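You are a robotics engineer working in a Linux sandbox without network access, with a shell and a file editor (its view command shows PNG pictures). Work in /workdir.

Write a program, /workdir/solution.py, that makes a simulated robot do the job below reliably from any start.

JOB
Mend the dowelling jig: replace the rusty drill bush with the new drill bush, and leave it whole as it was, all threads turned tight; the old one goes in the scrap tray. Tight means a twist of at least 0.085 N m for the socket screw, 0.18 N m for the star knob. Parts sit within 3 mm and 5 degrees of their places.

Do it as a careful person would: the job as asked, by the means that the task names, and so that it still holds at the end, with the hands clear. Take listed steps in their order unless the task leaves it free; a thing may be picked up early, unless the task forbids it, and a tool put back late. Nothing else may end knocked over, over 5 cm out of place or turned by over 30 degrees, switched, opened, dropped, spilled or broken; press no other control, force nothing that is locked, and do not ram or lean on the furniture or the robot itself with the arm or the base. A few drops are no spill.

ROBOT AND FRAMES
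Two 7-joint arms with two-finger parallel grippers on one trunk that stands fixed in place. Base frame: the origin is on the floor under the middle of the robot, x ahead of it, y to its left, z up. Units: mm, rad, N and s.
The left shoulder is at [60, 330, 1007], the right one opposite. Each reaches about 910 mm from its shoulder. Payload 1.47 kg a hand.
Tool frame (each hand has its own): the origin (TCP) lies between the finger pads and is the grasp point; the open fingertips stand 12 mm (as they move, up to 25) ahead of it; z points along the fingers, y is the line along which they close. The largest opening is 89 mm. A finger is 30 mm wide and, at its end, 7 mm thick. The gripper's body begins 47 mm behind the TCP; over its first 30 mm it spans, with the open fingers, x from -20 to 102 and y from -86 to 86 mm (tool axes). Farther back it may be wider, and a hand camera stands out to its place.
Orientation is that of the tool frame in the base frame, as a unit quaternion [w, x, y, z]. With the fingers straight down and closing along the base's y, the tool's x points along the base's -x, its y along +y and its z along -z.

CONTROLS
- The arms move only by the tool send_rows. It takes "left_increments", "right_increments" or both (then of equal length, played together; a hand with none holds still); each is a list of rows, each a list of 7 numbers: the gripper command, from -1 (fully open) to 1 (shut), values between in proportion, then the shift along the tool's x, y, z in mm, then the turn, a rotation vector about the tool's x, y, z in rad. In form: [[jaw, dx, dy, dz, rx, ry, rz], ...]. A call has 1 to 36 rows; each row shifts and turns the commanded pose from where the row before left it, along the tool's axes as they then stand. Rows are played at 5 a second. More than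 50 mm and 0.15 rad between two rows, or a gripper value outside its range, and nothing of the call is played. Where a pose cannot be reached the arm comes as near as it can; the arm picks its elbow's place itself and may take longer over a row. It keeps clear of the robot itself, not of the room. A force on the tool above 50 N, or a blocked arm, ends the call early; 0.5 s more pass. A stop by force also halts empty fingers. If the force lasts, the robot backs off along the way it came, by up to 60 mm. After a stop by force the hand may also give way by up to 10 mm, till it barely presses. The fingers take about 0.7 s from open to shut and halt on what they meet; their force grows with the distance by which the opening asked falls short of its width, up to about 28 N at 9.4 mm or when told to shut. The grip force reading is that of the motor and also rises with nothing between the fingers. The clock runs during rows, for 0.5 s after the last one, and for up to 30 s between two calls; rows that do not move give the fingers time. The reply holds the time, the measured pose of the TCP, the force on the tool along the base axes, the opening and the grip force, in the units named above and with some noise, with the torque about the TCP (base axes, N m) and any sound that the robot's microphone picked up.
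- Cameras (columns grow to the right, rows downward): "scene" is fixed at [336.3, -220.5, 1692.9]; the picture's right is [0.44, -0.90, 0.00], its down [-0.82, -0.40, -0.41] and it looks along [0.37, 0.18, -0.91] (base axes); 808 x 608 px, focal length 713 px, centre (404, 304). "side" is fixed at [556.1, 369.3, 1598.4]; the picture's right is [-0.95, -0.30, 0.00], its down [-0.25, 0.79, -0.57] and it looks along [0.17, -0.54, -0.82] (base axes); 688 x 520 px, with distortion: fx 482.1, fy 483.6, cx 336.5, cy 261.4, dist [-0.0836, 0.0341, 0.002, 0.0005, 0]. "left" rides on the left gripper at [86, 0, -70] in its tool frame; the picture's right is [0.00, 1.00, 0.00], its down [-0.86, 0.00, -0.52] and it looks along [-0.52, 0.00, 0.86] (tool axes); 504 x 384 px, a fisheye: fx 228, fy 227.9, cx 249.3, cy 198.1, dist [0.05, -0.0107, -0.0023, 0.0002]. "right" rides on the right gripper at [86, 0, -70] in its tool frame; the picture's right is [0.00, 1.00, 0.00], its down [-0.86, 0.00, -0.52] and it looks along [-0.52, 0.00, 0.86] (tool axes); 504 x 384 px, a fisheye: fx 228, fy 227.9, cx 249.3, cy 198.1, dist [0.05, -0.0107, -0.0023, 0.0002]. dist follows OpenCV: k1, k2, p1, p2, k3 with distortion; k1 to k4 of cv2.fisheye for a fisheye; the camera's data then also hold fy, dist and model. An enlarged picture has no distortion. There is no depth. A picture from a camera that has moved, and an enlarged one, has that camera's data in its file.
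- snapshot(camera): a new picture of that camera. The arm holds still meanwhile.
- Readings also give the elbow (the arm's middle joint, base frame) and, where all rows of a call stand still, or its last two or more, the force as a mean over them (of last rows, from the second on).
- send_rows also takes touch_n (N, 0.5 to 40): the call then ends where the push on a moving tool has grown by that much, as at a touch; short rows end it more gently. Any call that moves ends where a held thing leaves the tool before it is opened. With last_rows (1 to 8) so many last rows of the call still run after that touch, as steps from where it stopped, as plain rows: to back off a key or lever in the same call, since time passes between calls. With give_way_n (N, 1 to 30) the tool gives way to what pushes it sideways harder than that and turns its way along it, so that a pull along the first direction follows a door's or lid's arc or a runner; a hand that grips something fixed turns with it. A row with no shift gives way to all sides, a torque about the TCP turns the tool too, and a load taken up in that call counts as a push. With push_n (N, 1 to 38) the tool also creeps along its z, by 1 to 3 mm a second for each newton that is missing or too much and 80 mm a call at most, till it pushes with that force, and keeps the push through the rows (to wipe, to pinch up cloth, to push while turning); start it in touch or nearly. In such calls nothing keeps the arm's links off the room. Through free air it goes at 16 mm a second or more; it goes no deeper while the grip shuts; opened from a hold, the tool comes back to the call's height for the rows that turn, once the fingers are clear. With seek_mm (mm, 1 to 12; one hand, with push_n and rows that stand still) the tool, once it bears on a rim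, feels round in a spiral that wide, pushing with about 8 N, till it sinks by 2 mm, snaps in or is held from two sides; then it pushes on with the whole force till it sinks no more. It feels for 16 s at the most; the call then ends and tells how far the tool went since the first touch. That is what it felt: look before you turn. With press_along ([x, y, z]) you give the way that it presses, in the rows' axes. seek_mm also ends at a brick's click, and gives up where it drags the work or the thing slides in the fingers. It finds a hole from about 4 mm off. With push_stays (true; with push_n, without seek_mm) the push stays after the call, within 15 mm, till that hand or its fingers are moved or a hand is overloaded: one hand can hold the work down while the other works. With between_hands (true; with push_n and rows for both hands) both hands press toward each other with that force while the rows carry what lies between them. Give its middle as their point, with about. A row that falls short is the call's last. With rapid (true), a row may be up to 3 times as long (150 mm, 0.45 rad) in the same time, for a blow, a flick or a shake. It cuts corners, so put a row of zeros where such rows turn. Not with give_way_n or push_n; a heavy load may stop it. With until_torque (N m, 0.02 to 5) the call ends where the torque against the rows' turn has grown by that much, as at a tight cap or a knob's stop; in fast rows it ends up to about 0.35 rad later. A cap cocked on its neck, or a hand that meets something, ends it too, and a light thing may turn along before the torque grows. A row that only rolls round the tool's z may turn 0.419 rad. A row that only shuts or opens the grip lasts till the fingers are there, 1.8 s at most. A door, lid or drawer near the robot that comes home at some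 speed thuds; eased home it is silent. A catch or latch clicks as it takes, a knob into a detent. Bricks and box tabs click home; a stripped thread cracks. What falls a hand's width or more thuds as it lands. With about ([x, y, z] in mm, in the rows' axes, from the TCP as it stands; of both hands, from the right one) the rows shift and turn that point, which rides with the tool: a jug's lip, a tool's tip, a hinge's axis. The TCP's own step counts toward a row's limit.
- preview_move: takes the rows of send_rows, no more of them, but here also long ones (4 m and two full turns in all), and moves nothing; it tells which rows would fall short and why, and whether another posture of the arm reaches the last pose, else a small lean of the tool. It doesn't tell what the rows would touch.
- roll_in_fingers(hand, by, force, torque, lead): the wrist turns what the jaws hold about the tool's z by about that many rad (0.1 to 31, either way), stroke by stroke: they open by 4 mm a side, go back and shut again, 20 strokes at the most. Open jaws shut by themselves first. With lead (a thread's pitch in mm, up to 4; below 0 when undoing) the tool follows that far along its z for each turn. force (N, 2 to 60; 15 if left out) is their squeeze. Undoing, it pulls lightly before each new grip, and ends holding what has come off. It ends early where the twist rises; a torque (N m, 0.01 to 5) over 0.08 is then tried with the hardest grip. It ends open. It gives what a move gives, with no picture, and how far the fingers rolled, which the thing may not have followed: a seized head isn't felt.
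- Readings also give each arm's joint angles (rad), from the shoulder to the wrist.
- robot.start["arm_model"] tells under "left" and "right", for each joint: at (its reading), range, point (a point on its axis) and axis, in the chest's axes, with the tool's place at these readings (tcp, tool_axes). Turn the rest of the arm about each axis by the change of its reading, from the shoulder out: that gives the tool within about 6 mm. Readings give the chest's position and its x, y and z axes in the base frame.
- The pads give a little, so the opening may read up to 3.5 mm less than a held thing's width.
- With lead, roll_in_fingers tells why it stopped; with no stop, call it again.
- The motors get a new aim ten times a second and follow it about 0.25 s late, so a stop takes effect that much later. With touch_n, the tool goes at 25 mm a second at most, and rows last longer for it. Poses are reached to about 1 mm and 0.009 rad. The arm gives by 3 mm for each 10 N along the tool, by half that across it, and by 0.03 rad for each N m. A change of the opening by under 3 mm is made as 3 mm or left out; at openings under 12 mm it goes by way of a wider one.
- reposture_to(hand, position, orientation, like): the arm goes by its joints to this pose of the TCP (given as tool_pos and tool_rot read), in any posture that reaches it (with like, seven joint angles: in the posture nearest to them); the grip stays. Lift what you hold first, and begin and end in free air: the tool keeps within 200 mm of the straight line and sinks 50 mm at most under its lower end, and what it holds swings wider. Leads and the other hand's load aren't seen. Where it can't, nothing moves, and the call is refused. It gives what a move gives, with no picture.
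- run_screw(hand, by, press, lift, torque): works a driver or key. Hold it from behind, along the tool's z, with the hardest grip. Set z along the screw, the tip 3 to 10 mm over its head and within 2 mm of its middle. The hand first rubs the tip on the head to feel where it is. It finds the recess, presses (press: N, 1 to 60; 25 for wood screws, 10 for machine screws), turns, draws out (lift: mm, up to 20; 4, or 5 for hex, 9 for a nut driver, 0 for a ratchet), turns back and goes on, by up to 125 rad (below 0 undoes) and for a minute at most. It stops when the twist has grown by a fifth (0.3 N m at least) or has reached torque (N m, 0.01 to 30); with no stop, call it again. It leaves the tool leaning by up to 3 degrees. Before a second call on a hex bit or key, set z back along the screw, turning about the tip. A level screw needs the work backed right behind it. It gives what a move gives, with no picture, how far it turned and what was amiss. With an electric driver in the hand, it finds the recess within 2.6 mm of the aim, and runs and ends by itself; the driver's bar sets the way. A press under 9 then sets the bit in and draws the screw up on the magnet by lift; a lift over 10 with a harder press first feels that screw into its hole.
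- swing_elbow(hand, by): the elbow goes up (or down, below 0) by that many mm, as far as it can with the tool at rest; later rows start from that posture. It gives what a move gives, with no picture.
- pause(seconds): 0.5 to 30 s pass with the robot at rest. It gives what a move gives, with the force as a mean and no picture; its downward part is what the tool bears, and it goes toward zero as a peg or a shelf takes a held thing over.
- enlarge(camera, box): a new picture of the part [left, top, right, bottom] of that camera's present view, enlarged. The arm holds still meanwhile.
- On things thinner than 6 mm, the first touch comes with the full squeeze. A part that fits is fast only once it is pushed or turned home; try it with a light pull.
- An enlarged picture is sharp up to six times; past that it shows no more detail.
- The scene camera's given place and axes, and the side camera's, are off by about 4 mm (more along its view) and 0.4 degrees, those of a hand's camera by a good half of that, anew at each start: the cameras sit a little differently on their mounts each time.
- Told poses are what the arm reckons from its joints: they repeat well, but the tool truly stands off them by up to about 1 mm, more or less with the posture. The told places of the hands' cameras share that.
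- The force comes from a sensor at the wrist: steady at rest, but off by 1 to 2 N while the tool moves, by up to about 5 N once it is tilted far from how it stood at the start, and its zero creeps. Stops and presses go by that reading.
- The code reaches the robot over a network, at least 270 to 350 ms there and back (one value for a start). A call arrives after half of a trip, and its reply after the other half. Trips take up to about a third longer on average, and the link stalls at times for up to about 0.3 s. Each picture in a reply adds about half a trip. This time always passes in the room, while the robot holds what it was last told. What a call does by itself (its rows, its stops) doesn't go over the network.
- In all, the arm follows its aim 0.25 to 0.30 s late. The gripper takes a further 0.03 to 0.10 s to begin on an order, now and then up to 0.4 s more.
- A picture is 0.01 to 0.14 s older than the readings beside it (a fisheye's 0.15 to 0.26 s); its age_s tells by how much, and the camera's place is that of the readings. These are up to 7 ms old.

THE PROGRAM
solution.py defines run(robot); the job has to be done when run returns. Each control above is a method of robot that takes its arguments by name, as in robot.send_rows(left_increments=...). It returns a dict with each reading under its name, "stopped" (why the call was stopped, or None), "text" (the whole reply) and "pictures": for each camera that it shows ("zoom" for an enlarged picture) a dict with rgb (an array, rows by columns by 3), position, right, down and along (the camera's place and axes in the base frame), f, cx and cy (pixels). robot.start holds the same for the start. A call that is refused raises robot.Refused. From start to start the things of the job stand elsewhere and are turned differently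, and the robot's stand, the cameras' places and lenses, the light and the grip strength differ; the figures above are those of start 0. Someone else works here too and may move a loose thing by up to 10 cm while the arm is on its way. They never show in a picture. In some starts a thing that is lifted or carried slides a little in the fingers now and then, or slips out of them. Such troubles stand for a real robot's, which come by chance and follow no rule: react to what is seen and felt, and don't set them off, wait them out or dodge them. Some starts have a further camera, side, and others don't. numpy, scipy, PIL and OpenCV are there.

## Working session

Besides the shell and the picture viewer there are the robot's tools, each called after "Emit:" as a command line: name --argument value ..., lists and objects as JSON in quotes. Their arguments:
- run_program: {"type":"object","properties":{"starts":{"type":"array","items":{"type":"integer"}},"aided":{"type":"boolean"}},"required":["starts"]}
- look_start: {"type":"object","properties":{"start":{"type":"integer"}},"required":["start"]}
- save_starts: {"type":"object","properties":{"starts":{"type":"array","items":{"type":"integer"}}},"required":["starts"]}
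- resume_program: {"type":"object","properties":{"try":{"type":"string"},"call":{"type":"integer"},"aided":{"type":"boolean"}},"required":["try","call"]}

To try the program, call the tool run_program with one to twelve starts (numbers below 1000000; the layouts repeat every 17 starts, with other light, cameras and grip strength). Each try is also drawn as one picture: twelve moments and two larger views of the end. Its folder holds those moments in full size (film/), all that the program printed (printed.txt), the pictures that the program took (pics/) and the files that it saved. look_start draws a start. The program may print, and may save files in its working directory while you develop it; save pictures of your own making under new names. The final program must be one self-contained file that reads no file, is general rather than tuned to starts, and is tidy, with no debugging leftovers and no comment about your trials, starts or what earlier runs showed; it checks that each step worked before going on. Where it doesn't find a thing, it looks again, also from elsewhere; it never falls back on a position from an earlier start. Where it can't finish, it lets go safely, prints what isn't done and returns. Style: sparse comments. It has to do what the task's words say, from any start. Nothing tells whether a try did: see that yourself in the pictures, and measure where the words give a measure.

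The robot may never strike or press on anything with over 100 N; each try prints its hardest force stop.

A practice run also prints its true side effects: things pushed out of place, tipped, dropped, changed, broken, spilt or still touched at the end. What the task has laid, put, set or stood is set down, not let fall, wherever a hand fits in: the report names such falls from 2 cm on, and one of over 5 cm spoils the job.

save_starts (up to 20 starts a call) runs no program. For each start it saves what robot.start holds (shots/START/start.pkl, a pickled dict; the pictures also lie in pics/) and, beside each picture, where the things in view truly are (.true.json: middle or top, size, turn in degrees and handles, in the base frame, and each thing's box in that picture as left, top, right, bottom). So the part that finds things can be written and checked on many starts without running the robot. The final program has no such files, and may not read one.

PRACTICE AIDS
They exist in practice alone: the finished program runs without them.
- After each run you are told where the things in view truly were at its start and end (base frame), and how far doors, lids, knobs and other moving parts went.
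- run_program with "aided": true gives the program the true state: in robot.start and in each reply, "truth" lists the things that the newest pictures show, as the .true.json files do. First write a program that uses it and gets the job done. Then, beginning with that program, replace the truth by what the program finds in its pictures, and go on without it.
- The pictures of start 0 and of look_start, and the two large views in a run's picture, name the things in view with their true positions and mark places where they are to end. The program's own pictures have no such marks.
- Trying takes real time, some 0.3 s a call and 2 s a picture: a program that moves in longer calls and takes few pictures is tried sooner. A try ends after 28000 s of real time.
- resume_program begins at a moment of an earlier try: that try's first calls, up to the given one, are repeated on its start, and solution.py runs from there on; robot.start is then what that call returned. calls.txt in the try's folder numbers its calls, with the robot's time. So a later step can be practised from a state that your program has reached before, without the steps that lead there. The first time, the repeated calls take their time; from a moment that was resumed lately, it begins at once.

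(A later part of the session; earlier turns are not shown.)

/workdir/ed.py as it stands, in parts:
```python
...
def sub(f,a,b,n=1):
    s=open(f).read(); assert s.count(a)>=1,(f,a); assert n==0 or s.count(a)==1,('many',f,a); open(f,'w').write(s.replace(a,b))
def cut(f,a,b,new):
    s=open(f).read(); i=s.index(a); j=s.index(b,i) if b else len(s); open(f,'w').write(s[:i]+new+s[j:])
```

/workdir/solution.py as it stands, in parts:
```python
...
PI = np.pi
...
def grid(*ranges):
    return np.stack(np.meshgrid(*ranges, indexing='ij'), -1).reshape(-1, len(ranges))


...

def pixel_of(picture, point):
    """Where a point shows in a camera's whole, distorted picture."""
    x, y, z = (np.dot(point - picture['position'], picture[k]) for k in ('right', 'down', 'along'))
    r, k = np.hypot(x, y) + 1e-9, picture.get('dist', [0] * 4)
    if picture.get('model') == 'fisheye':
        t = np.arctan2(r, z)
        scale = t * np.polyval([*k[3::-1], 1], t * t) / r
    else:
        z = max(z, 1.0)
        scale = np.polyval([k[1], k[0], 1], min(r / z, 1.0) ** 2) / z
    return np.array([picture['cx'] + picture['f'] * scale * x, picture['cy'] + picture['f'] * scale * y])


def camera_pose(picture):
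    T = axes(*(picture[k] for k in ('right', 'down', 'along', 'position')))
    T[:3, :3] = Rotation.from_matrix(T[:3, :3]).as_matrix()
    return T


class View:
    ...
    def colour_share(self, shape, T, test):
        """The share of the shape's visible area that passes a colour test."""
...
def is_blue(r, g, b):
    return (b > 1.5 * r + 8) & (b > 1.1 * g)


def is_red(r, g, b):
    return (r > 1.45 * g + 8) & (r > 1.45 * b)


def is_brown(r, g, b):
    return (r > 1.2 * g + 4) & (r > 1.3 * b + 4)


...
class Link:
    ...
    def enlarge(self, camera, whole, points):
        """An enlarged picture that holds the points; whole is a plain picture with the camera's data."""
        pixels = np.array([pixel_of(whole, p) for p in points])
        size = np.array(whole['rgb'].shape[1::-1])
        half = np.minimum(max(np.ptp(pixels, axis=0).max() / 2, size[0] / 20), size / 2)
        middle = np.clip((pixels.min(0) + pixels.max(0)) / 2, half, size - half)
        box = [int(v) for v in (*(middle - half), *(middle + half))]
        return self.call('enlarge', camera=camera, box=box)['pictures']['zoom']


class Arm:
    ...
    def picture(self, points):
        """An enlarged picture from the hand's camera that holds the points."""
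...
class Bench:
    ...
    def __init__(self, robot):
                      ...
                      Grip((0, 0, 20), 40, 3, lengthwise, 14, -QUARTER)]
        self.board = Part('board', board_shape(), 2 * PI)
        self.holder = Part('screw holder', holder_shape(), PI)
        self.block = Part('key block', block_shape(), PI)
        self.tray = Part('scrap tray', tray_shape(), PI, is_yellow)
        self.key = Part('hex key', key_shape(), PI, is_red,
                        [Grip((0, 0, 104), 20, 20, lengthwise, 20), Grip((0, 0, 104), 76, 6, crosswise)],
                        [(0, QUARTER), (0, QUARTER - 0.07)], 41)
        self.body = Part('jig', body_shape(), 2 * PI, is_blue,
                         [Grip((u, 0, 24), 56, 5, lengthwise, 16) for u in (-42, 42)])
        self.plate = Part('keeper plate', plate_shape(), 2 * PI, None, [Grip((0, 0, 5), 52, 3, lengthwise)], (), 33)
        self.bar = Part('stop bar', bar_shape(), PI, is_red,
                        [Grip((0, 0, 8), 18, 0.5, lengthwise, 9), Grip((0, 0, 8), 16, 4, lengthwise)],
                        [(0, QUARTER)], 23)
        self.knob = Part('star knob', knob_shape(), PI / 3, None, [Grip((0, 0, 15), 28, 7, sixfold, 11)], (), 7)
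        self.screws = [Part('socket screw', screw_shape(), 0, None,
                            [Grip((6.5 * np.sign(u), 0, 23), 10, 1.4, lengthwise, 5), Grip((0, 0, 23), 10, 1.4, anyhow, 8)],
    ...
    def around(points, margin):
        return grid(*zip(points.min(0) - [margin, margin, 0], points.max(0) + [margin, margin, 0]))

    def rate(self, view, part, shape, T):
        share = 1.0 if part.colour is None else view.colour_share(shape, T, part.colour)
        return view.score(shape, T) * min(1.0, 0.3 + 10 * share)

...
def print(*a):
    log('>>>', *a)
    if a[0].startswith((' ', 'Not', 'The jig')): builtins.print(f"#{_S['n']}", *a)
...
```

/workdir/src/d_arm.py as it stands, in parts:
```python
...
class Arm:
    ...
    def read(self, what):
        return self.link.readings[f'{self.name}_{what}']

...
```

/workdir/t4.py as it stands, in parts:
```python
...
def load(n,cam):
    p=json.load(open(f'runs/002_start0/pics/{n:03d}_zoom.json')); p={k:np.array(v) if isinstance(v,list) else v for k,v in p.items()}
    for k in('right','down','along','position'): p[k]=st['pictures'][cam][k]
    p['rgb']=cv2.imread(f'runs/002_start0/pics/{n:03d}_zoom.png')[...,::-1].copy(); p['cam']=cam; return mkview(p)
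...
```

```bash
cd /workdir; cat src/g_job.py
```

```text
# ---------------------------------------------------------------- threads

class Thread:
    """A knob or screw between the fingers, turned stroke by stroke; pitch 1 mm."""

    def __init__(self, arm, part, grip):
        self.arm, self.part, self.grip = arm, part, grip
        self.about = carry(inv(arm.pose), part.pose[:3, 3]) * [1, 0, 0] * (grip.point[0] != 0)
        self.centre = np.append(part.pose[:2, 3], (part.pose @ grip.tool(0))[2, 3])
        self.zero, self.rest = arm.force[2], arm.torque
        # An off-centre grip keeps the fingers clear of the next bush over this much roll.
        free = 2.0 if grip.point[0] else 2 * PI
        self.ends = {way: np.clip(arm.last_joint + way * free, -arm.ROLL, arm.ROLL) for way in (-1, 1)}

    def regrip(self, way):
        arm = self.arm
        back = self.ends[-way] - arm.last_joint
        if self.part.period:
            back = self.part.period * np.trunc(back / self.part.period)
        arm.set_jaw(self.grip.opening)
        drop = arm.pose[2, 3] - self.centre[2]
        if arm.send(arm.rest_rows() + arm.roll_rows(back, self.about, drop) + arm.rest_rows(2)):
            raise Trouble(f'the fingers met something beside the {self.part.name}')
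        self.zero, self.rest = arm.force[2], arm.torque
        miss = self.centre - carry(arm.pose, self.about)
        if norm(miss) > 0.5:
            arm.send(arm.shift_rows(0.85 * miss))
        arm.shut(self.part, self.grip)

    def stroke(self, way, **options):
        """Turn as far as the wrist goes; gives the angle and whether the twist stopped it."""
        arm, first = self.arm, self.arm.last_joint
        angle = self.ends[way] - first
        ahead = 0 if 'push_n' in options else angle / (2 * PI)
        stopped = arm.send(arm.roll_rows(angle, self.about, ahead), **options)
        if arm.width < self.grip.width - 4:
            raise Trouble(f'the fingers slid off the {self.part.name}')
        return abs(arm.last_joint - first), bool(stopped)

    def is_free(self):
        """Try with a light pull."""
        arm = self.arm
        arm.send(arm.shift_rows(3 * UP, 2) + arm.rest_rows(2))
        free = arm.force[2] > self.zero - 2
        arm.send(arm.shift_rows(-2.5 * UP if free else -3 * UP))
        return free


def tighten(arm, about, rest, torque):
    """Turn on in small steps until the twist, read at rest, is reached; gives whether it was."""
    for _ in range(40):
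        lack = torque - (arm.torque - rest)
        if lack <= 0:
            return True
        step = min(np.clip(1.5 * lack, 0.03, 0.25), arm.ROLL + 0.1 - arm.last_joint)
        if step < 0.02:
            break
        arm.send(arm.roll_rows(step, about, most=0.08))
    return False


def relax(arm, about, rest):
    """Turn back until the twist is gone."""
    for _ in range(8):
        if arm.torque - rest < 0.03:
            break
        arm.send(arm.roll_rows(-0.03, about))


# ---------------------------------------------------------------- the job

class Job(Handler):
    SCREW_TORQUE, KNOB_TORQUE = 0.13, 0.27
    THREAD = 5.0        # a free screw stands this much over a tight one

    def __init__(self, robot):
        super().__init__(robot)
        self.old, self.dragged = None, np.zeros(3)
        self.turned = {part: 0.0 for part in (self.knob, *self.screws)}
        self.free, self.tight = set(), set()

    def unfold(self):
        for arm in (self.left, self.right):
            arm.unfold(self.parking(arm))
        self.survey()

    def sight(self, arm, part):
        """Learn how a hand's camera sits, from three sides of a still part."""
        views, poses, tools = [], [], []
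        self.find(part)
        way = (part.pose[:3, 3] - arm.shoulder) * [1, 1, 0]
        spot = arm.shoulder + unit(way) * np.clip(norm(way), 480, 670)
        for roll in (-2.1, 0.0, 2.1):
            self.go(arm, arm.posed((*spot[:2], MAT + 146), roll), 89)
            view = self.zoom(arm, self.around(carry(part.pose, self.figure(part).skin), 20), part)
            rating, T = self.match(view, part, part.pose, 20, 0.15, LEVEL)
            if rating < SURE:
                part.lost = True
                raise Trouble(f'the {part.name} is not where it was')
            views, poses, tools = views + [view], poses + [T], tools + [arm.pose]
        T, mend = calibrate(views, tools, self.figure(part), poses)
        if min(view.score(self.figure(part), T) for view in views) < SURE:
            raise Trouble(f'the views of the {part.name} do not agree')
        arm.mend = frame((0, 0, T[2, 3] - MAT)) @ mend @ arm.mend
        part.pose = raised(T, MAT - T[2, 3])

    def align(self):
        """Learn the right camera on the jig, and move what the fixed camera saw to match."""
        seen = self.body.pose
        self.sight(self.right, self.body)
        shift = frame(self.body.pose[:3, 3] - seen[:3, 3])
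        if norm(shift[:3, 3]) < 25:
            self.fixed['scene'] = shift
            for part in (self.board, *self.fittings):
                part.pose = shift @ part.pose

    def level(self):
        """Learn the right hand's true height by a touch on the knob."""
        arm = self.right
        self.arrange()
        self.go(arm, arm.posed(carry(self.knob.pose, (0, 0, 90))), 89)
        self.see(arm, self.body)
        goal = arm.posed(carry(self.knob.pose, (0, 0, 22 + tip_ahead(14))))
        arm.set_jaw(14)
        arm.move(raised(goal, 8), 15)
        if arm.feel(raised(goal, -7), 1.5, 2.5) < 1:
            raise Trouble('the knob was not felt')
        error = goal[2, 3] - arm.pose[2, 3]
        arm.sag, arm.mend = arm.sag + error, frame((0, 0, error)) @ arm.mend
        arm.move(raised(arm.pose, 12))

    def leeway(self, T):
        """By how much the jig, at this pose, lies within the right hand's reach and clear of the key."""
        points = carry(T, [(*at, 0) for at in (*SCREW_SEATS, STUD)])[:, :2]
        reach = norm(points - self.right.shoulder[:2], axis=1)
        handle = carry(self.block.pose, [(0, y, 0) for y in (-30, 0, 30)])[:, :2]
        return min(692 - reach.max(), reach.min() - 480, norm(points[:, None] - handle, axis=2).min() - 108)

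    def drag(self, moves, gap):
        """Slide the jig by the first of the moves (x, y, turn) whose way is clear."""
        body = self.body

        def moved(move):
            return twist((*move[:2], 0), move[2] * UP, body.pose[:3, 3]) @ body.pose

        def choose():
            relief = self.relief(body)
            room, foot = relief.room(MAT), body.shape.skin[body.shape.skin[:, 2] < 1]

            def free(move):
                return room[relief.cells(carry(moved(move), foot))].min()
            goals = (move for move in moves() if min(free(move * k) for k in (0.4, 0.7, 1)) >= min(gap, free(0 * move)))
            goals = [(0.3 * i, moved(move)) for i, move in zip(range(40), goals)]
            return self.plan(body, goals, [self.right, self.left])
        plan = self.take(body, choose)
        first = body.pose
        try:
            plan.arm.move(plan.goal @ inv(body.offset), 6)
        finally:
            self.dragged += [*(body.pose - first)[:2, 3], wrap(yaw_of(body.pose) - yaw_of(first))]
        self.let_go(plan.arm)
        self.see(plan.arm, body)

    def arrange(self):
        """Have the jig where the right hand can work on it."""
        def moves():
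            moves = grid(spread(-140, 140, 10), spread(-140, 140, 10), spread(-0.4, 0.4, 0.2))
            for move in moves[np.argsort(norm(moves * [1, 1, 80], axis=1))]:
                if self.leeway(twist((*move[:2], 0), move[2] * UP, self.body.pose[:3, 3]) @ self.body.pose) > 10:
                    yield move
        self.find(self.body)
        if self.leeway(self.body.pose) < 0:
            self.drag(moves, 10)

    def return_jig(self):
        if norm(self.dragged * [1, 1, 100]) > 22:
            self.drag(lambda: (-self.dragged * k for k in np.arange(10, 3, -1) / 10), 3)

    def thread(self, part, way):
        """Bring the fingers round a knob or screw of the jig."""
        self.arrange()
        roll = -2.4 * way if part.period else 0.0
        plan = self.approach(part, lambda: self.plan(part, [(0, part.pose)], [self.right], roll=roll))
        return Thread(self.right, part, plan.grip)

    def undo(self, part):
        """Turn a knob or screw until a pull finds it free; the fingers stay shut on it."""
        thread = self.thread(part, -1)
        for _ in range(16):
            thread.regrip(-1)
            self.turned[part] += thread.stroke(-1)[0] / (2 * PI)
            if self.turned[part] > 4.5 and thread.is_free():
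                self.free.add(part)
                return thread
        raise Trouble(f'the {part.name} does not come free')

    def hang_screws(self, height):
        for screw in self.screws:
            if screw.seated:
                screw.offset = raised(screw.seat[1], height)

    def remove_knob(self):
        if self.knob.seated:
            thread = self.undo(self.knob)
            arm, knob = self.right, self.knob
            rise = np.clip(arm.pose[2, 3] - thread.centre[2], 0, 2)
            knob.pose = frame((*arm.pose[:2, 3], knob.pose[2, 3] + knob.travel + rise / 2), yaw_of(arm.pose))
            arm.hold(knob, thread.grip)
            arm.move(raised(arm.pose, 8))
            self.set_aside(arm)
        self.fetch(self.knob)

    def lift_off(self, part):
        if part.seated:
            self.arrange()
            plan = self.take(part, lambda: self.plan(part, self.spots(part), [self.right]))
            self.draw_out(plan.arm)
            if part is self.plate:
                self.hang_screws(0)
            try:
                self.put(plan.arm, plan.goal)
            finally:
                if part is self.plate:
                    self.hang_screws(10)
        self.fetch(part)

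    def free_screws(self):
        for screw in self.screws:
            if screw not in self.free:
                thread = self.undo(screw)
                screw.offset = raised(screw.seat[1], self.THREAD)
                self.right.release(thread.grip.opening)
                self.withdraw(self.right, screw)

    def pick_rusty(self):
        self.arrange()
        for roll in (0.0, 2.0, -2.0):
            arm, T = self.lookout(self.body.pose[:3, 3], MAT + 140, [self.right], roll)
            if arm is None:
                continue
            self.go(arm, T, 89)
            self.see(arm, self.body)
            view = self.zoom(arm, self.around(carry(self.body.pose, self.body.shape.skin), 5), *self.bushes)
            shares = [view.colour_share(bush.shape, bush.pose, is_brown) for bush in self.bushes]
            if max(shares) > 0.2 + sorted(shares)[1]:
                self.old = self.bushes[np.argmax(shares)]
                self.old.name, self.new.seat = 'rusty bush', self.old.seat
                return
        raise Trouble('no bush looks rusty')

    def scrapped(self):
        self.find(self.old)
        middle = carry(inv(self.tray.pose) @ self.old.pose, (0, 0, 20))
        return self.old.parent is None and (abs(middle) < [38, 50, 35]).all()

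    def scrap(self):
        old, tray = self.old, self.tray

        def choose():
            places = grid([-14, 0, 14], [-20, 0, 20], [4])
            goals = [(norm(at[:2]) / 20, tray.pose @ frame(at, yaw)) for at in places for yaw in np.arange(24) * PI / 12]
            return self.plan(old, sorted(goals, key=lambda f: f[0]), [self.right], LEANS)
        self.find(tray)
        if self.scrapped():
            return
        if old.seated:
            self.arrange()
        elif choose() is None:
            self.fetch(old)
        seated = old.seated
        plan = self.take(old, choose)
        arm, place = plan.arm, inv(tray.pose) @ plan.goal
        if seated:
            self.draw_out(arm)
        self.go(arm, raised(plan.goal @ inv(old.offset), 24))
        self.see(arm, tray)
        self.put(arm, tray.pose @ place)
        self.see(arm, old)
        if not self.scrapped():
            raise Trouble('the rusty bush is not in the tray')

    def seats(self, part):
        parent, offset = part.seat
        yaws = [0] if part.period > 2 else np.arange(24) * PI / 12
        return [(0, parent.pose @ offset @ frame(yaw=yaw)) for yaw in yaws]

    def bring(self, part, roll=0.0):
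        """Take a loose part so that it can be put in its seat."""
        def choose():
            return self.plan(part, self.seats(part), [self.right], LEANS, roll)
        self.find(part)
        if choose() is None:
            self.fetch(part)
        return self.take(part, choose).goal

    def aim(self, arm, parent, place, height):
        """Look at the held part and at what takes it, then bring it to a height over its place there."""
        def tool(height):
            return raised(parent.pose @ place, height) @ inv(arm.held.offset)
        hover = tool(height + 12)
        steps = ((-70, 0, 0), (0, 60, 0), (0, -60, 0), (0, 0, 0)) if arm.held is self.plate else ((-25, 0, 0), (0, 0, 0))
        looks = [frame(hover[:3, :3] @ step * [1, 1, 0]) @ hover for step in steps]
        self.go(arm, next((T for T in looks if arm.spare(T) > 8), hover))
        self.see(arm, parent)
        self.inspect(arm)
        arm.move(tool(height + 8), 20)
        arm.move(tool(height), 8)
        arm.settle(tool(height), arm.held.offset[:3, 3])
        return tool

    def insert(self, arm, goal, short=0.0):
        """Slide the held part into its seat, to so much short of home."""
        part, parent = arm.held, arm.held.seat[0]
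        place = inv(parent.pose) @ goal
        for _ in range(3):
            tool = self.aim(arm, parent, place, part.travel + 3)
            for dx, dy in ((0, 0), (1, 0), (-1, 0), (0, 1), (0, -1)):
                way = arm.pose[2, 3] - tool(short - 3)[2, 3]
                arm.send(arm.shift_rows(-way * UP, int(way / 2.5) + 1), touch_n=4 if short else 8)
                if arm.pose[2, 3] < tool(short + 3)[2, 3]:
                    return
                height = arm.pose[2, 3] - tool(0)[2, 3] + 2
                arm.move(tool(height))
                arm.settle(tool(height) @ frame((dx, dy, 0)), part.offset[:3, 3])
            arm.move(tool(part.travel + 10), 6)
        raise Trouble(f'the {part.name} does not go in')

    def seat(self, arm, goal, short=0.0):
        part = arm.held
        self.insert(arm, goal, short)
        self.let_go(arm, part.seat[0])
        part.offset = raised(part.seat[1], short)

    def check_seated(self, part):
        """Look from above whether a part sits in its place."""
        arm, expected = self.right, part.pose
        for roll in (arm.roll(arm.pose), 0.0, 2.0):
            _, T = self.lookout(expected[:3, 3], max(MAT + 140, expected[2, 3] + part.shape.skin[:, 2].max() + 50),
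                                [arm], roll)
            if T is None:
                continue
            self.go(arm, T, 89)
            self.see(arm, part)
            expected = part.pose
            if part is self.key or self.refine(arm, part, np.eye(6)) and apart(part.pose, expected) < 2.5:
                part.pose = expected
                return
            part.pose = expected
        part.attach(None)
        part.lost = True
        raise Trouble(f'the {part.name} is not in its place')

    def install(self, part, short=0.0):
        if not part.seated:
            self.arrange()
            goal = self.bring(part)
            if part is self.plate:
                self.hang_screws(0)
            try:
                self.seat(self.right, goal, short)
            finally:
                if part is self.plate:
                    self.hang_screws(self.THREAD if part.seated else 10)
        self.check_seated(part)

    def run_down(self, thread, torque):
        """Turn clockwise until the twist rises."""
        for _ in range(16):
            thread.regrip(1)
            if thread.stroke(1, until_torque=torque)[1]:
                return True
        return False

    def start_screws(self):
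        for screw in self.screws:
            if screw in self.free:
                self.install(screw, self.THREAD)
                screw.offset = screw.seat[1]
                thread = self.thread(screw, 1)
                self.run_down(thread, 0.04)
                self.right.release(thread.grip.opening)
                self.withdraw(self.right, screw)
                self.free.discard(screw)

    def take_key(self):
        arm, key = self.right, self.key
        if arm.held is key:
            return
        if not key.seated:
            self.return_key()
        self.take(key, lambda: self.plan(key, [(0, key.pose)], [arm]))
        self.draw_out(arm)

    def return_key(self):
        arm, key = self.right, self.key
        if not key.seated:
            if arm.held is key:
                goal = self.best_goal(arm, arm.held_grip, inv(key.offset), self.seats(key), self.relief())[1]
                goal = self.seats(key)[0][1] @ frame(yaw=PI) if goal is None else goal
            else:
                goal = self.bring(key)
            self.seat(arm, goal)
        self.check_seated(key)

    def engage(self, screw, way):
        """Set the held key into a screw's socket, with the wrist free to turn that way."""
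        arm, key = self.right, self.key
        head = screw.pose @ frame((0, 0, 26))
        yaw = yaw_of(arm.posed(head[:3, 3] + 110 * UP, -1.6 * way) @ key.offset)
        place = inv(self.body.pose) @ frame(head[:3, 3], yaw)
        tool = self.aim(arm, self.body, place, 2.5)
        for dx, dy in ((0, 0), (0.7, 0), (-0.7, 0), (0, 0.7), (0, -0.7), (1.4, 0), (-1.4, 0)):
            tip = key.offset[:3, 3]
            arm.settle(tool(2.5) @ frame((dx, dy, 0)), tip, 0.25)
            rest = arm.torque
            arm.send(arm.shift_rows(-7.5 * UP, 6), touch_n=3)
            arm.send(arm.roll_rows(1.2 * way, tip, most=0.09), push_n=5, until_torque=0.04)
            arm.send(arm.rest_rows(3), push_n=8)
            if arm.pose[2, 3] < tool(-2.2)[2, 3]:
                return rest
            arm.move(raised(arm.pose, 4))
            arm.move(tool(2.5))
        raise Trouble('the key does not find the socket')

    def tighten_screws(self):
        arm = self.right
        for screw in self.screws:
            for _ in range(10):
                if screw in self.tight:
                    break
                if not arm.held:
                    self.arrange()
                self.take_key()
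                rest = self.engage(screw, 1)
                tip = self.key.offset[:3, 3]
                if tighten(arm, tip, rest, self.SCREW_TORQUE):
                    self.tight.add(screw)
                relax(arm, tip, rest)
                arm.send(arm.shift_rows(14 * UP, 5))
            else:
                raise Trouble('a screw does not get tight')

    def fit_knob(self):
        arm, knob = self.right, self.knob
        if knob.seated:
            thread = self.thread(knob, 1)
        else:
            self.arrange()
            goal = self.bring(knob, -2.5)
            for _ in range(4):
                zero = arm.force[2]
                self.insert(arm, goal, knob.travel)
                thread = Thread(arm, knob, arm.held_grip)
                thread.zero = zero
                thread.stroke(1, push_n=4, until_torque=0.1)
                if not thread.is_free():
                    break
                arm.move(raised(arm.pose, 6))
            else:
                raise Trouble('the knob does not take the thread')
            arm.forget(self.body)
            knob.offset = raised(knob.offset, knob.seat[1][2, 3] - knob.offset[2, 3])
            thread.centre[2] = (knob.pose @ thread.grip.tool(0))[2, 3] + 1
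        if not self.run_down(thread, 0.08):
            raise Trouble('the knob does not run down')
        thread.regrip(1)
        arm.send(arm.rest_rows(3), push_n=12)
        done = tighten(arm, thread.about, thread.rest, self.KNOB_TORQUE)
        relax(arm, thread.about, thread.rest)
        knob.pose = frame((self.body.pose @ knob.seat[1])[:3, 3], yaw_of(arm.pose))
        arm.release(thread.grip.opening)
        self.withdraw(arm, knob)
        if not done:
            raise Trouble('the knob does not get tight')
        self.check_seated(knob)

    def recover(self):
        """Empty both hands and lift them clear."""
        for arm in (self.right, self.left):
            part = arm.held
            if part is self.key:
                self.return_key()
            elif part is self.body:
                self.let_go(arm)
            elif part:
                self.set_aside(arm)
            elif arm.pose[2, 3] < self.SAFE:
                arm.release(arm.width + 6 * (arm.jaw > 0.99))
                arm.move(raised(arm.pose, 40), 10)

    def leave(self):
        self.park(self.right)
        self.park(self.left)

    def steps(self):
        return [('look over the bench', self.unfold),
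                ('measure the jig', self.align),
                ('measure the left of the board', lambda: self.sight(self.left, self.holder)),
                ('find the new bush', lambda: self.find(self.new)),
                ('feel the height of the jig', self.level),
                ('fetch the new bush', lambda: self.fetch(self.new)),
                ('take the knob off', self.remove_knob),
                ('take the stop bar off', lambda: self.lift_off(self.bar)),
                ('undo the screws', self.free_screws),
                ('take the keeper plate off', lambda: self.lift_off(self.plate)),
                ('tell the rusty bush', self.pick_rusty),
                ('scrap the rusty bush', self.scrap),
                ('fit the new bush', lambda: self.install(self.new)),
                ('fit the keeper plate', lambda: self.install(self.plate)),
                ('run the screws down', self.start_screws),
                ('tighten the screws', self.tighten_screws),
                ('put the key back', self.return_key),
                ('fit the stop bar', lambda: self.install(self.bar)),
                ('fit and tighten the knob', self.fit_knob),
                ('slide the jig back', self.return_jig),
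                ('take the hands away', self.leave)]

    def attempt(self, step, tries):
        for _ in range(tries):
            try:
                step()
                return True
            except Trouble as why:
                print(f'  {why}')
            if step != self.recover:
                self.attempt(self.recover, 3)
        return False

    def work(self):
        steps = self.steps()
        for i, (name, step) in enumerate(steps):
            print(name)
            if not self.attempt(step, 5):
                print('Not done: ' + ', '.join(name for name, _ in steps[i:]) + '.')
                self.attempt(self.leave, 1)
                return
        print('The jig is mended.')


def run(robot):
    Job(robot).work()
```

```bash
cd /workdir; cat dev/hook.py; cat ms.py; cat dev/tw2.py; cat ed.py; cat build.sh
```

```text
# ---- development hook
import builtins, pickle, sys, time, traceback
np.set_printoptions(precision=2, suppress=True, linewidth=200)
_LOG = open('log.txt', 'w'); _SH = []; _S = {'n': 0, 'job': None, 'truth': [], 't0': time.process_time()}
def log(*a): builtins.print(*a, file=_LOG, flush=True)
def print(*a):
    log('>>>', *a)
    if a[0].startswith((' ', 'Not', 'The jig')): builtins.print(f"#{_S['n']}", *a)
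def _who(k=2, n=4):
    f = sys._getframe(k); out = []
    while f and len(out) < n:
        if f.f_code.co_name not in ('send', 'follow', 'call', '_call', 'attempt', '<lambda>', 'w', 'enlarge', 'picture', 'zoom', '<genexpr>'): out.append(f.f_code.co_name)
        f = f.f_back
    return '<'.join(out)
_call0 = Link.call
def _call(self, control, **a):
    _S['n'] += 1
    r = _call0(self, control, **a)
    if 'truth' in r and r.get('pictures'): _S['truth'] = r['truth']
    n = 'left' if 'left_increments' in a or a.get('hand') == 'left' or a.get('camera') == 'left' else 'right'
    if control == 'enlarge':
        log(f"#{_S['n']} enlarge {a['camera']} {a['box']} {_who()}"); return r
    J = _S['job']; arm = getattr(J, n); T = arm.pose
    rows = a.get(n + '_increments', [])
    opt = {k: v for k, v in a.items() if k in ('touch_n', 'push_n', 'until_torque', 'seek_mm')}
    log(f"#{_S['n']} {r['time_s']:.0f}s {n[0]} {_who()} x{len(rows)} {opt or ''} p{T[:3,3].round(1)} tilt{np.degrees(np.arccos(min(1,-T[2,2]))):.1f} q7 {arm.last_joint:.2f} r {arm.roll(T):.2f} w{arm.width} F{arm.force.round(1)} Tz{arm.torque} {(r['stopped'] or '')[:95]}")
    for l in r['text'].split('\n'):
        if 'sound' in l or 'hear' in l: log('   !!', l)
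    return r
Link.call = _call
_NAMES = {'jig': 'dowelling jig body', 'hex key': 'tee handle hex key', 'new bush': 'drill bush', 'rusty bush': 'rusty drill bush'}
def _true(part, T):
    pts = carry(T, part.shape.skin); L = part.shape.skin; c = carry(T, (L.min(0) + L.max(0)) / 2)
    c_ = [t for t in _S['truth'] if _NAMES.get(part.name, part.name) in t['name']]
    if not c_: return f'c{c.round(1)} yaw {np.degrees(yaw_of(T)):.1f} tilt {np.degrees(tilt_of(T)):.1f}'
    t = min(c_, key=lambda t: norm(np.subtract(t.get('centre', t.get('top')), c)))
    return f"c{c.round(1)} yaw {np.degrees(yaw_of(T)):.1f} tilt {np.degrees(tilt_of(T)):.1f} | err {(c - t.get('centre', t.get('top'))).round(1)} true yaw {t.get('yaw')} tilt {t.get('tilt')}"
_zoom0 = Bench.zoom
def _zoom(self, camera, points, *subjects):
    v = _zoom0(self, camera, points, *subjects); _S['view'] = v
    _SH.append(dict(n=_S['n'], tag=_who(2, 2), png=cv2.imencode('.jpg', v.rgb[..., ::-1], [1, 96])[1], f=v.f, centre=v.centre, pose=v.pose, cover=v.cover.solids, marks=[], truth=_S['truth'], tool=self.right.pose, items=[]))
    return v
Bench.zoom = _zoom
def _mark(job, part, T, fig=True):
    shape = job.figure(part) if fig else part.shape
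    _SH[-1]['marks'].append(_S['view'].samples(shape, T)[1]); _SH[-1]['items'].append((part.name, T, shape.edges, shape.skin, shape.solids))
    return _S['view'].score(shape, T)
_match0 = Bench.match
def _match(self, view, part, T, *a, **k):
    r, F = _match0(self, view, part, T, *a, **k); _mark(self, part, F)
    log(f'     match[{len(_SH)-1}] {part.name} {r:.2f} moved {apart(T, F):.1f}', _true(part, F)); return r, F
Bench.match = _match
_scan0 = Bench.scan
def _scan(self, view, part, *a):
    t = time.process_time(); R = _scan0(self, view, part, *a)
    for r, F in R[:3]: log(f'     scan[{len(_SH)-1}] {part.name} {r:.2f}', _true(part, F), f'{time.process_time()-t:.1f}s')
    if R: _mark(self, part, R[0][1])
    return R
Bench.scan = _scan
_refine0 = Handler.refine
def _refine(self, arm, part, *a):
    T = part.pose; r = _refine0(self, arm, part, *a)
    log(f'     refine[{len(_SH)-1}] {part.name} {r} {_mark(self, part, part.pose, False):.2f} moved {(part.pose-T)[:3,3].round(2)}', _true(part, part.pose)); return r
Handler.refine = _refine
_inspect0 = Handler.inspect
def _inspect(self, arm):
    part = arm.held; O = part.offset
    try: _inspect0(self, arm)
    finally: log(f'     inspect[{len(_SH)-1}] {part.name} {_mark(self, part, part.pose):.2f} off {part.offset[:3,3].round(2)} moved {(part.offset-O)[:3,3].round(2)} turn {np.degrees(rotvec(part.offset @ inv(O))).round(1)}', _true(part, part.pose))
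Handler.inspect = _inspect
_plan0 = Handler.plan
def _plan(self, part, *a, **k):
    t = time.process_time(); p = _plan0(self, part, *a, **k)
    if p:
        T = part.pose @ p.grasp; G = p.goal @ p.grasp
        log(f'     plan {part.name} {p.arm.name} w{p.grip.width} at {T[:3,3].round(0)} slope {np.degrees(np.arccos(min(1,-T[2,2]))):.0f} roll {p.arm.roll(T):.2f} -> {G[:3,3].round(0)} slope {np.degrees(np.arccos(min(1,-G[2,2]))):.0f} roll {p.arm.roll(G):.2f} {time.process_time()-t:.1f}s')
    else: log(f'     plan {part.name} NONE {time.process_time()-t:.1f}s')
    return p
Handler.plan = _plan
_sight0 = Job.sight
def _sight(self, arm, part):
    _sight0(self, arm, part); log('     mend', arm.name, arm.mend[:3, 3], np.degrees(rotvec(arm.mend)), _true(part, part.pose))
Job.sight = _sight
def run(robot):
    J = _S['job'] = Job(robot)
    try:
        if 'TWEAK' in globals(): TWEAK(J)
        J.work()
    except Exception:
        log(traceback.format_exc()); builtins.print(traceback.format_exc()[-600:])
    finally:
        log('sag', J.right.sag, 'cpu', time.process_time() - _S['t0'])
        pickle.dump(_SH, open('shots.pkl', 'wb'))
import sys,pickle,cv2,numpy as np
# ms.py COLS W run:idx,idx ...
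cols=int(sys.argv[1]); w=int(sys.argv[2]); ims=[]
import glob
for a in sys.argv[3:]:
    r,*ix=a.split(':'); d=glob.glob(f'runs/{r}*')[0] if '_' not in r else 'runs/'+r
    S=pickle.load(open(d+'/shots.pkl','rb'))
    I=range(len(S)) if not ix else [int(i) for i in ix[0].split(',')]
    for i in I:
        p=S[i]; im=p['rgb'] if 'rgb' in p else cv2.imdecode(p['png'],1)[...,::-1]
        im=np.ascontiguousarray(im[...,::-1]); s=w/max(im.shape[:2]); im=cv2.resize(im,None,fx=s,fy=s,interpolation=cv2.INTER_AREA if s<1 else cv2.INTER_CUBIC)
        c=np.zeros((w,w,3),np.uint8); c[:im.shape[0],:im.shape[1]]=im[:w,:w]; cv2.putText(c,f"{r}:{i} {p.get('tag','')}",(4,16),0,.5,(0,0,255),1); ims.append(c)
while len(ims)%cols: ims.append(np.zeros_like(ims[0]))
cv2.imwrite('m.png',np.vstack([np.hstack(ims[i:i+cols]) for i in range(0,len(ims),cols)]))
def TWEAK(J):
    a = J.attempt
    J.attempt = lambda step, tries: a(step, min(tries, 2))
A,B,C,D,E,F,G=['src/'+x for x in('a_geometry.py','b_vision.py','c_world.py','d_arm.py','e_bench.py','f_hands.py','g_job.py')]
def sub(f,a,b,n=1):
    s=open(f).read(); assert s.count(a)>=1,(f,a); assert n==0 or s.count(a)==1,('many',f,a); open(f,'w').write(s.replace(a,b))
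def cut(f,a,b,new):
    s=open(f).read(); i=s.index(a); j=s.index(b,i) if b else len(s); open(f,'w').write(s[:i]+new+s[j:])
#!/bin/bash
# build.sh [dev [tweakfile]]
cd /workdir
cat src/[a-g]_*.py > solution.py
if [ "$1" = dev ]; then cat dev/hook.py >> solution.py; [ -n "$2" ] && cat "$2" >> solution.py; fi
python3 -m py_compile solution.py && wc -l solution.py
```

```bash
cd /workdir; python3 - <<'E'
s=open('ms.py').read()
s=s.replace("    c=np.zeros((w,w,3)","""    if not NOM:
            for m in p.get('marks',[])[-1:]:
                for u,v in m: cv2.circle(im,(int(u*s*16),int(v*s*16)),12,(0,255,0),-1,cv2.LINE_AA,4)
        c=np.zeros((w,w,3)""").replace("import glob","import glob,os\nNOM=os.environ.get('NOM')")
open('ms.py','w').write(s)
E
python3 ms.py 3 600 013_start0:2,3,4 013_start2:1,3,5
```

```text
(no output)
```

View /workdir/m.png

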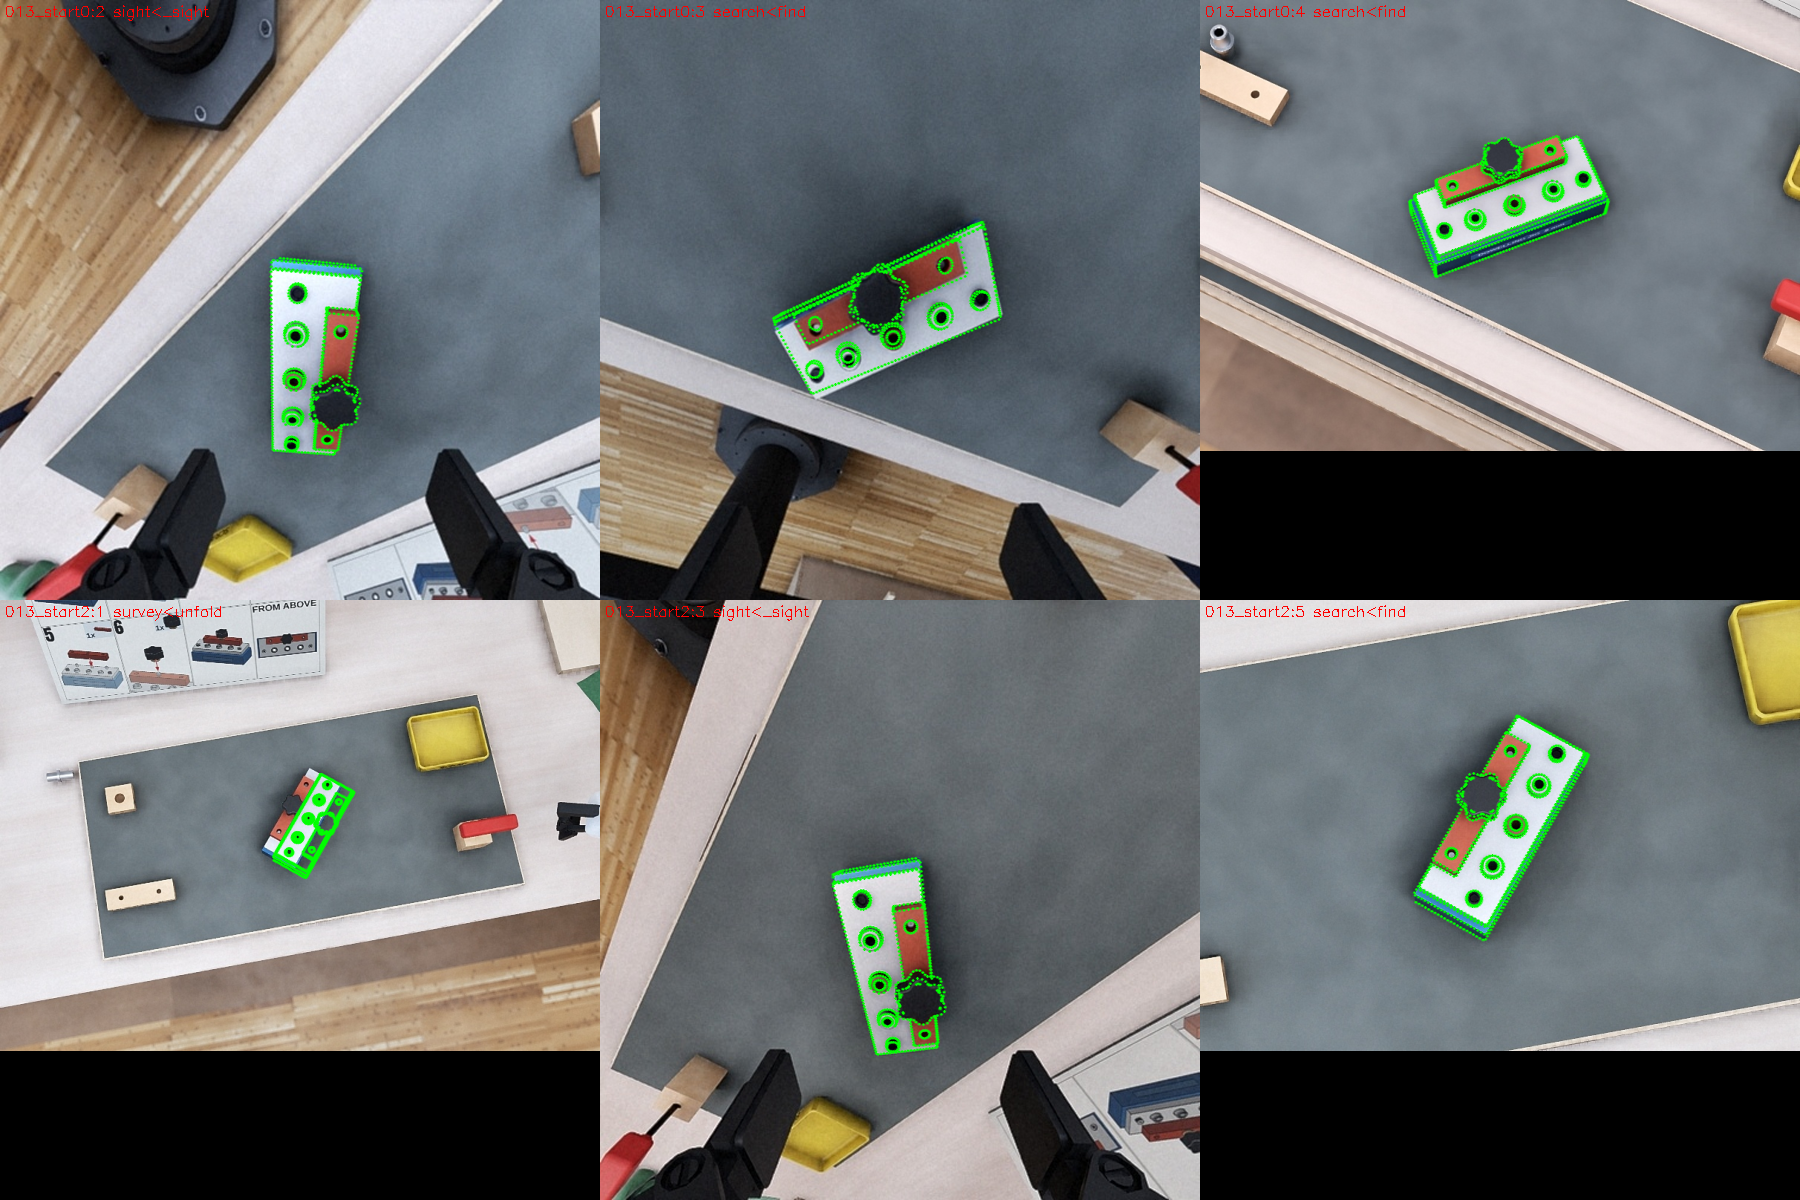

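```bash
cd /workdir; python3 - <<'E'
exec(open('ed.py').read())
cut(B,"def pixel_of(","def camera_pose",'''def pixels_of(picture, points):
    """Where points show in a camera's whole, distorted picture."""
    x, y, z = ((points - picture['position']) @ picture[k] for k in ('right', 'down', 'along'))
    r, k = np.hypot(x, y) + 1e-9, picture.get('dist', [0] * 4)
    if picture.get('model') == 'fisheye':
        t = np.arctan2(r, z)
        scale = t * np.polyval([*k[3::-1], 1], t * t) / r
    else:
        z = np.maximum(z, 1.0)
        scale = np.polyval([k[1], k[0], 1], np.minimum(r / z, 1.0) ** 2) / z
    return [picture['cx'], picture['cy']] + picture['f'] * np.column_stack([scale * x, scale * y])


''')
sub(D,"pixels = np.array([pixel_of(whole, p) for p in points])","pixels = pixels_of(whole, points)")
sub(E,"        return grid(*zip(points.min(0) - [margin, margin, 0], points.max(0) + [margin, margin, 0]))",
"        return (points[:, None] + margin * grid((-1, 1), (-1, 1), [0])).reshape(-1, 3)")
sub(E,"share = 1.0 if part.colour is None else view.colour_share(shape, T, part.colour)","share = 1.0 if part.colour is None or part is self.body else view.colour_share(shape, T, part.colour)")
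sub(C,'''def is_brown(''','''def is_painted(r, g, b):
    return is_blue(r, g, b) | is_red(r, g, b)


def is_brown(''')
sub(E,"2 * PI, is_blue,","2 * PI, is_painted,")
E
grep -n pixel_of *.py src/*.py dev/*.py | grep -v solution.py | head; python3 - <<'E'
import pickle,cv2
S=pickle.load(open('/workdir/runs/013_start0/shots.pkl','rb'))
for p in S[:6]: print(cv2.imdecode(p['png'],1).shape,p['f'],p['centre'])
E
./build.sh dev dev/tw2.py; python3 mock.py 0 | tail -5
```

```text
(608, 808, 3) 712.9 [404. 304.]
(608, 808, 3) 873.9 [362.3 259.9]
(504, 504, 3) 222.5 [268.7 339.2]
(504, 504, 3) 264.4 [229.8 377.5]
(608, 808, 3) 1680.1 [372.2 148.5]
(504, 504, 3) 255.9 [222.4 371.8]
1894 solution.py
#376 The jig is mended.
0 sim time 760.5000000000003 calls 376 dragged [0. 0. 0.]
```

Emit:
run_program --starts '[0,2,8,13]' --aided true

```text
start 0: the program ran to its end; ended at 295 s after 114 calls; force stops 0; side effects: none; picture: runs/014_start0/film.png
truly, at the start (base frame, mm): dowelling jig body middle [637.0, -106.0, 782.0], turned -43.0 degrees; drill bush middle [607.0, -91.0, 779.0], turned -43.0 degrees; drill bush middle [662.0, 167.0, 769.0], turned -64.0 degrees; drill bush middle [654.0, -135.0, 779.0], turned -43.0 degrees; keeper plate middle [637.0, -106.0, 792.0], turned -43.0 degrees; stop bar middle [649.0, -93.0, 801.0], turned -43.0 degrees; socket screw middle [589.0, -74.0, 786.0], turned -43.0 degrees; socket screw middle [672.0, -152.0, 786.0], turned -43.0 degrees; star knob middle [649.0, -93.0, 820.0], turned -43.0 degrees; rusty drill bush middle [630.0, -113.0, 779.0], turned -43.0 degrees; scrap tray top [790.0, -350.0, 753.0], turned -90.0 degrees; tee handle hex key middle [633.0, -349.0, 810.0], turned -90.0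 degrees; jig repair job board middle [705.0, -100.0, 767.0], turned -90.0 degrees
truly, at the end (base frame, mm): dowelling jig body middle [637.0, -104.0, 782.0], turned -41.0 degrees; drill bush middle [606.0, -91.0, 779.0], turned -41.0 degrees; drill bush middle [577.0, 120.0, 769.0], turned -64.0 degrees; drill bush middle [655.0, -133.0, 779.0], turned -41.0 degrees; keeper plate middle [637.0, -104.0, 792.0], turned -41.0 degrees; stop bar middle [607.0, -170.0, 757.0], turned -43.0 degrees; socket screw middle [587.0, -75.0, 786.0], turned -41.0 degrees; socket screw middle [673.0, -149.0, 786.0], turned -41.0 degrees; star knob middle [726.0, -179.0, 760.0], turned -169.0 degrees; rusty drill bush middle [630.0, -112.0, 779.0], turned -41.0 degrees; scrap tray top [790.0, -350.0, 753.0], turned -90.0 degrees; tee handle hex key middle [633.0, -349.0, 810.0], turned -90.0 degrees; buffing cloth middle [728.0, -659.0, 759.0], its own corners [[616.0, -683.0, 741.0], [723.0, -680.0, 741.0], [851.0, -581.0, 741.0], [709.0, -714.0, 762.0]], 20% lying open; scrap tray middle [790.0, -350.0, 760.0], turned -90.0 degrees
#103   send_rows was refused: row 2 steps farther than a row can; nothing moved
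#111   send_rows was refused: row 2 steps farther than a row can; nothing moved
#113 Not done: undo the screws, take the keeper plate off, tell the rusty bush, scrap the rusty bush, fit the new bush, fit the keeper plate, run the screws down, tighten the screws, put the key back, fit the stop bar, fit and tighten the knob, slide the jig back, take the hands away.

start 2: the program ran to its end; ended at 229 s after 50 calls; force stops 0; side effects: none; picture: runs/014_start2/film.png
truly, at the start (base frame, mm): dowelling jig body middle [704.0, -205.0, 782.0], turned -40.0 degrees; drill bush middle [673.0, -192.0, 779.0], turned -40.0 degrees; drill bush middle [840.0, 148.0, 749.0], turned 22.0 degrees; drill bush middle [722.0, -233.0, 779.0], turned -40.0 degrees; keeper plate middle [704.0, -205.0, 792.0], turned -40.0 degrees; stop bar middle [715.0, -192.0, 801.0], turned -40.0 degrees; socket screw middle [654.0, -176.0, 786.0], turned -40.0 degrees; socket screw middle [741.0, -249.0, 786.0], turned -40.0 degrees; star knob middle [715.0, -192.0, 820.0], turned -40.0 degrees; rusty drill bush middle [698.0, -213.0, 779.0], turned -40.0 degrees; scrap tray top [790.0, -450.0, 753.0], turned -90.0 degrees; tee handle hex key middle [633.0, -449.0, 810.0], turned -90.0 degrees
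truly, at the end (base frame, mm): dowelling jig body middle [704.0, -205.0, 782.0], turned -40.0 degrees; drill bush middle [673.0, -192.0, 779.0], turned -40.0 degrees; drill bush middle [854.0, 140.0, 749.0], turned 172.0 degrees; drill bush middle [722.0, -233.0, 779.0], turned -40.0 degrees; keeper plate middle [704.0, -205.0, 792.0], turned -40.0 degrees; stop bar middle [715.0, -192.0, 801.0], turned -40.0 degrees; socket screw middle [654.0, -176.0, 786.0], turned -40.0 degrees; socket screw middle [741.0, -249.0, 786.0], turned -40.0 degrees; star knob middle [715.0, -192.0, 820.0], turned -40.0 degrees; rusty drill bush middle [698.0, -213.0, 779.0], turned -40.0 degrees; scrap tray top [790.0, -450.0, 753.0], turned -90.0 degrees; tee handle hex key middle [633.0, -449.0, 810.0], turned -90.0 degrees; scrap tray middle [790.0, -450.0, 760.0], turned -90.0 degrees; buffing cloth middle [728.0, -759.0, 759.0], its own corners [[616.0, -783.0, 741.0], [723.0, -780.0, 741.0], [851.0, -681.0, 741.0], [709.0, -814.0, 762.0]], 20% lying open; jig repair job board middle [705.0, -200.0, 767.0], turned -90.0 degrees
#43   the new bush left the fingers
#49   there is no way to take the new bush
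#49 Not done: fetch the new bush, take the knob off, take the stop bar off, undo the screws, take the keeper plate off, tell the rusty bush, scrap the rusty bush, fit the new bush, fit the keeper plate, run the screws down, tighten the screws, put the key back, fit the stop bar, fit and tighten the knob, slide the jig back, take the hands away.

start 8: the program ran to its end; ended at 200 s after 55 calls; force stops 0; side effects: none; picture: runs/014_start8/film.png
truly, at the start (base frame, mm): dowelling jig body middle [648.0, 53.0, 782.0], turned -130.0 degrees; drill bush middle [660.0, 84.0, 779.0], turned -130.0 degrees; drill bush middle [766.0, 215.0, 769.0], turned -169.0 degrees; drill bush middle [619.0, 35.0, 779.0], turned -130.0 degrees; keeper plate middle [648.0, 53.0, 792.0], turned -130.0 degrees; stop bar middle [661.0, 43.0, 801.0], turned -130.0 degrees; socket screw middle [677.0, 103.0, 786.0], turned -130.0 degrees; socket screw middle [603.0, 16.0, 786.0], turned -130.0 degrees; star knob middle [661.0, 42.0, 820.0], turned -130.0 degrees; rusty drill bush middle [640.0, 60.0, 779.0], turned -130.0 degrees; scrap tray top [790.0, -350.0, 753.0], turned -90.0 degrees; tee handle hex key middle [636.0, -349.0, 810.0], turned -90.0 degrees; jig repair job board middle [705.0, -100.0, 767.0], turned -90.0 degrees
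truly, at the end (base frame, mm): dowelling jig body middle [600.0, 27.0, 782.0], turned -112.0 degrees; drill bush middle [603.0, 61.0, 779.0], turned -112.0 degrees; drill bush middle [703.0, 218.0, 769.0], turned -164.0 degrees; drill bush middle [579.0, 1.0, 779.0], turned -112.0 degrees; keeper plate middle [600.0, 27.0, 792.0], turned -112.0 degrees; stop bar middle [616.0, 21.0, 801.0], turned -112.0 degrees; socket screw middle [612.0, 84.0, 786.0], turned -112.0 degrees; socket screw middle [570.0, -22.0, 786.0], turned -112.0 degrees; star knob middle [616.0, 21.0, 820.0], turned -112.0 degrees; rusty drill bush middle [591.0, 31.0, 779.0], turned -112.0 degrees; scrap tray top [778.0, -342.0, 753.0], turned -85.0 degrees; tee handle hex key middle [621.0, -357.0, 810.0], turned -85.0 degrees; buffing cloth middle [728.0, -659.0, 759.0], its own corners [[616.0, -683.0, 741.0], [723.0, -680.0, 741.0], [851.0, -581.0, 741.0], [709.0, -714.0, 762.0]], 20% lying open; scrap tray middle [778.0, -342.0, 760.0], turned -85.0 degrees
#32   the right arm did not get there (None)
#43   the new bush is not where it was
#52   the fingers closed to 19.1 mm on the new bush
#54 Not done: fetch the new bush, take the knob off, take the stop bar off, undo the screws, take the keeper plate off, tell the rusty bush, scrap the rusty bush, fit the new bush, fit the keeper plate, run the screws down, tighten the screws, put the key back, fit the stop bar, fit and tighten the knob, slide the jig back, take the hands away.

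start 13: the program ran to its end; ended at 152 s after 43 calls; force stops 0; side effects: none; picture: runs/014_start13/film.png
truly, at the start (base frame, mm): dowelling jig body middle [689.0, -113.0, 782.0], turned -95.0 degrees; drill bush middle [682.0, -80.0, 779.0], turned -95.0 degrees; drill bush middle [791.0, 289.0, 760.0], turned -161.0 degrees; drill bush middle [677.0, -144.0, 779.0], turned -95.0 degrees; keeper plate middle [689.0, -113.0, 792.0], turned -95.0 degrees; stop bar middle [706.0, -115.0, 801.0], turned -95.0 degrees; socket screw middle [684.0, -56.0, 786.0], turned -95.0 degrees; socket screw middle [675.0, -169.0, 786.0], turned -95.0 degrees; star knob middle [706.0, -115.0, 820.0], turned -95.0 degrees; rusty drill bush middle [679.0, -112.0, 779.0], turned -95.0 degrees; scrap tray top [790.0, -300.0, 753.0], turned -90.0 degrees; tee handle hex key middle [633.0, -299.0, 810.0], turned -90.0 degrees; jig repair job board middle [705.0, -50.0, 767.0], turned -90.0 degrees
truly, at the end (base frame, mm): dowelling jig body middle [683.0, -98.0, 782.0], turned -95.0 degrees; drill bush middle [676.0, -65.0, 779.0], turned -95.0 degrees; drill bush middle [791.0, 289.0, 760.0], turned -161.0 degrees; drill bush middle [670.0, -129.0, 779.0], turned -95.0 degrees; keeper plate middle [683.0, -98.0, 792.0], turned -95.0 degrees; stop bar middle [700.0, -99.0, 801.0], turned -95.0 degrees; socket screw middle [678.0, -40.0, 786.0], turned -95.0 degrees; socket screw middle [668.0, -154.0, 786.0], turned -95.0 degrees; star knob middle [700.0, -99.0, 820.0], turned -95.0 degrees; rusty drill bush middle [673.0, -97.0, 779.0], turned -95.0 degrees; scrap tray top [790.0, -300.0, 753.0], turned -90.0 degrees; buffing cloth middle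 [728.0, -609.0, 759.0], its own corners [[616.0, -633.0, 741.0], [723.0, -630.0, 741.0], [851.0, -531.0, 741.0], [709.0, -664.0, 762.0]], 20% lying open; tee handle hex key middle [633.0, -299.0, 810.0], turned -90.0 degrees; scrap tray middle [790.0, -300.0, 760.0], turned -90.0 degrees
#40   there is no way to take the new bush
#42   there is no way to take the new bush
#42 Not done: fetch the new bush, take the knob off, take the stop bar off, undo the screws, take the keeper plate off, tell the rusty bush, scrap the rusty bush, fit the new bush, fit the keeper plate, run the screws down, tighten the screws, put the key back, fit the stop bar, fit and tighten the knob, slide the jig back, take the hands away.
```

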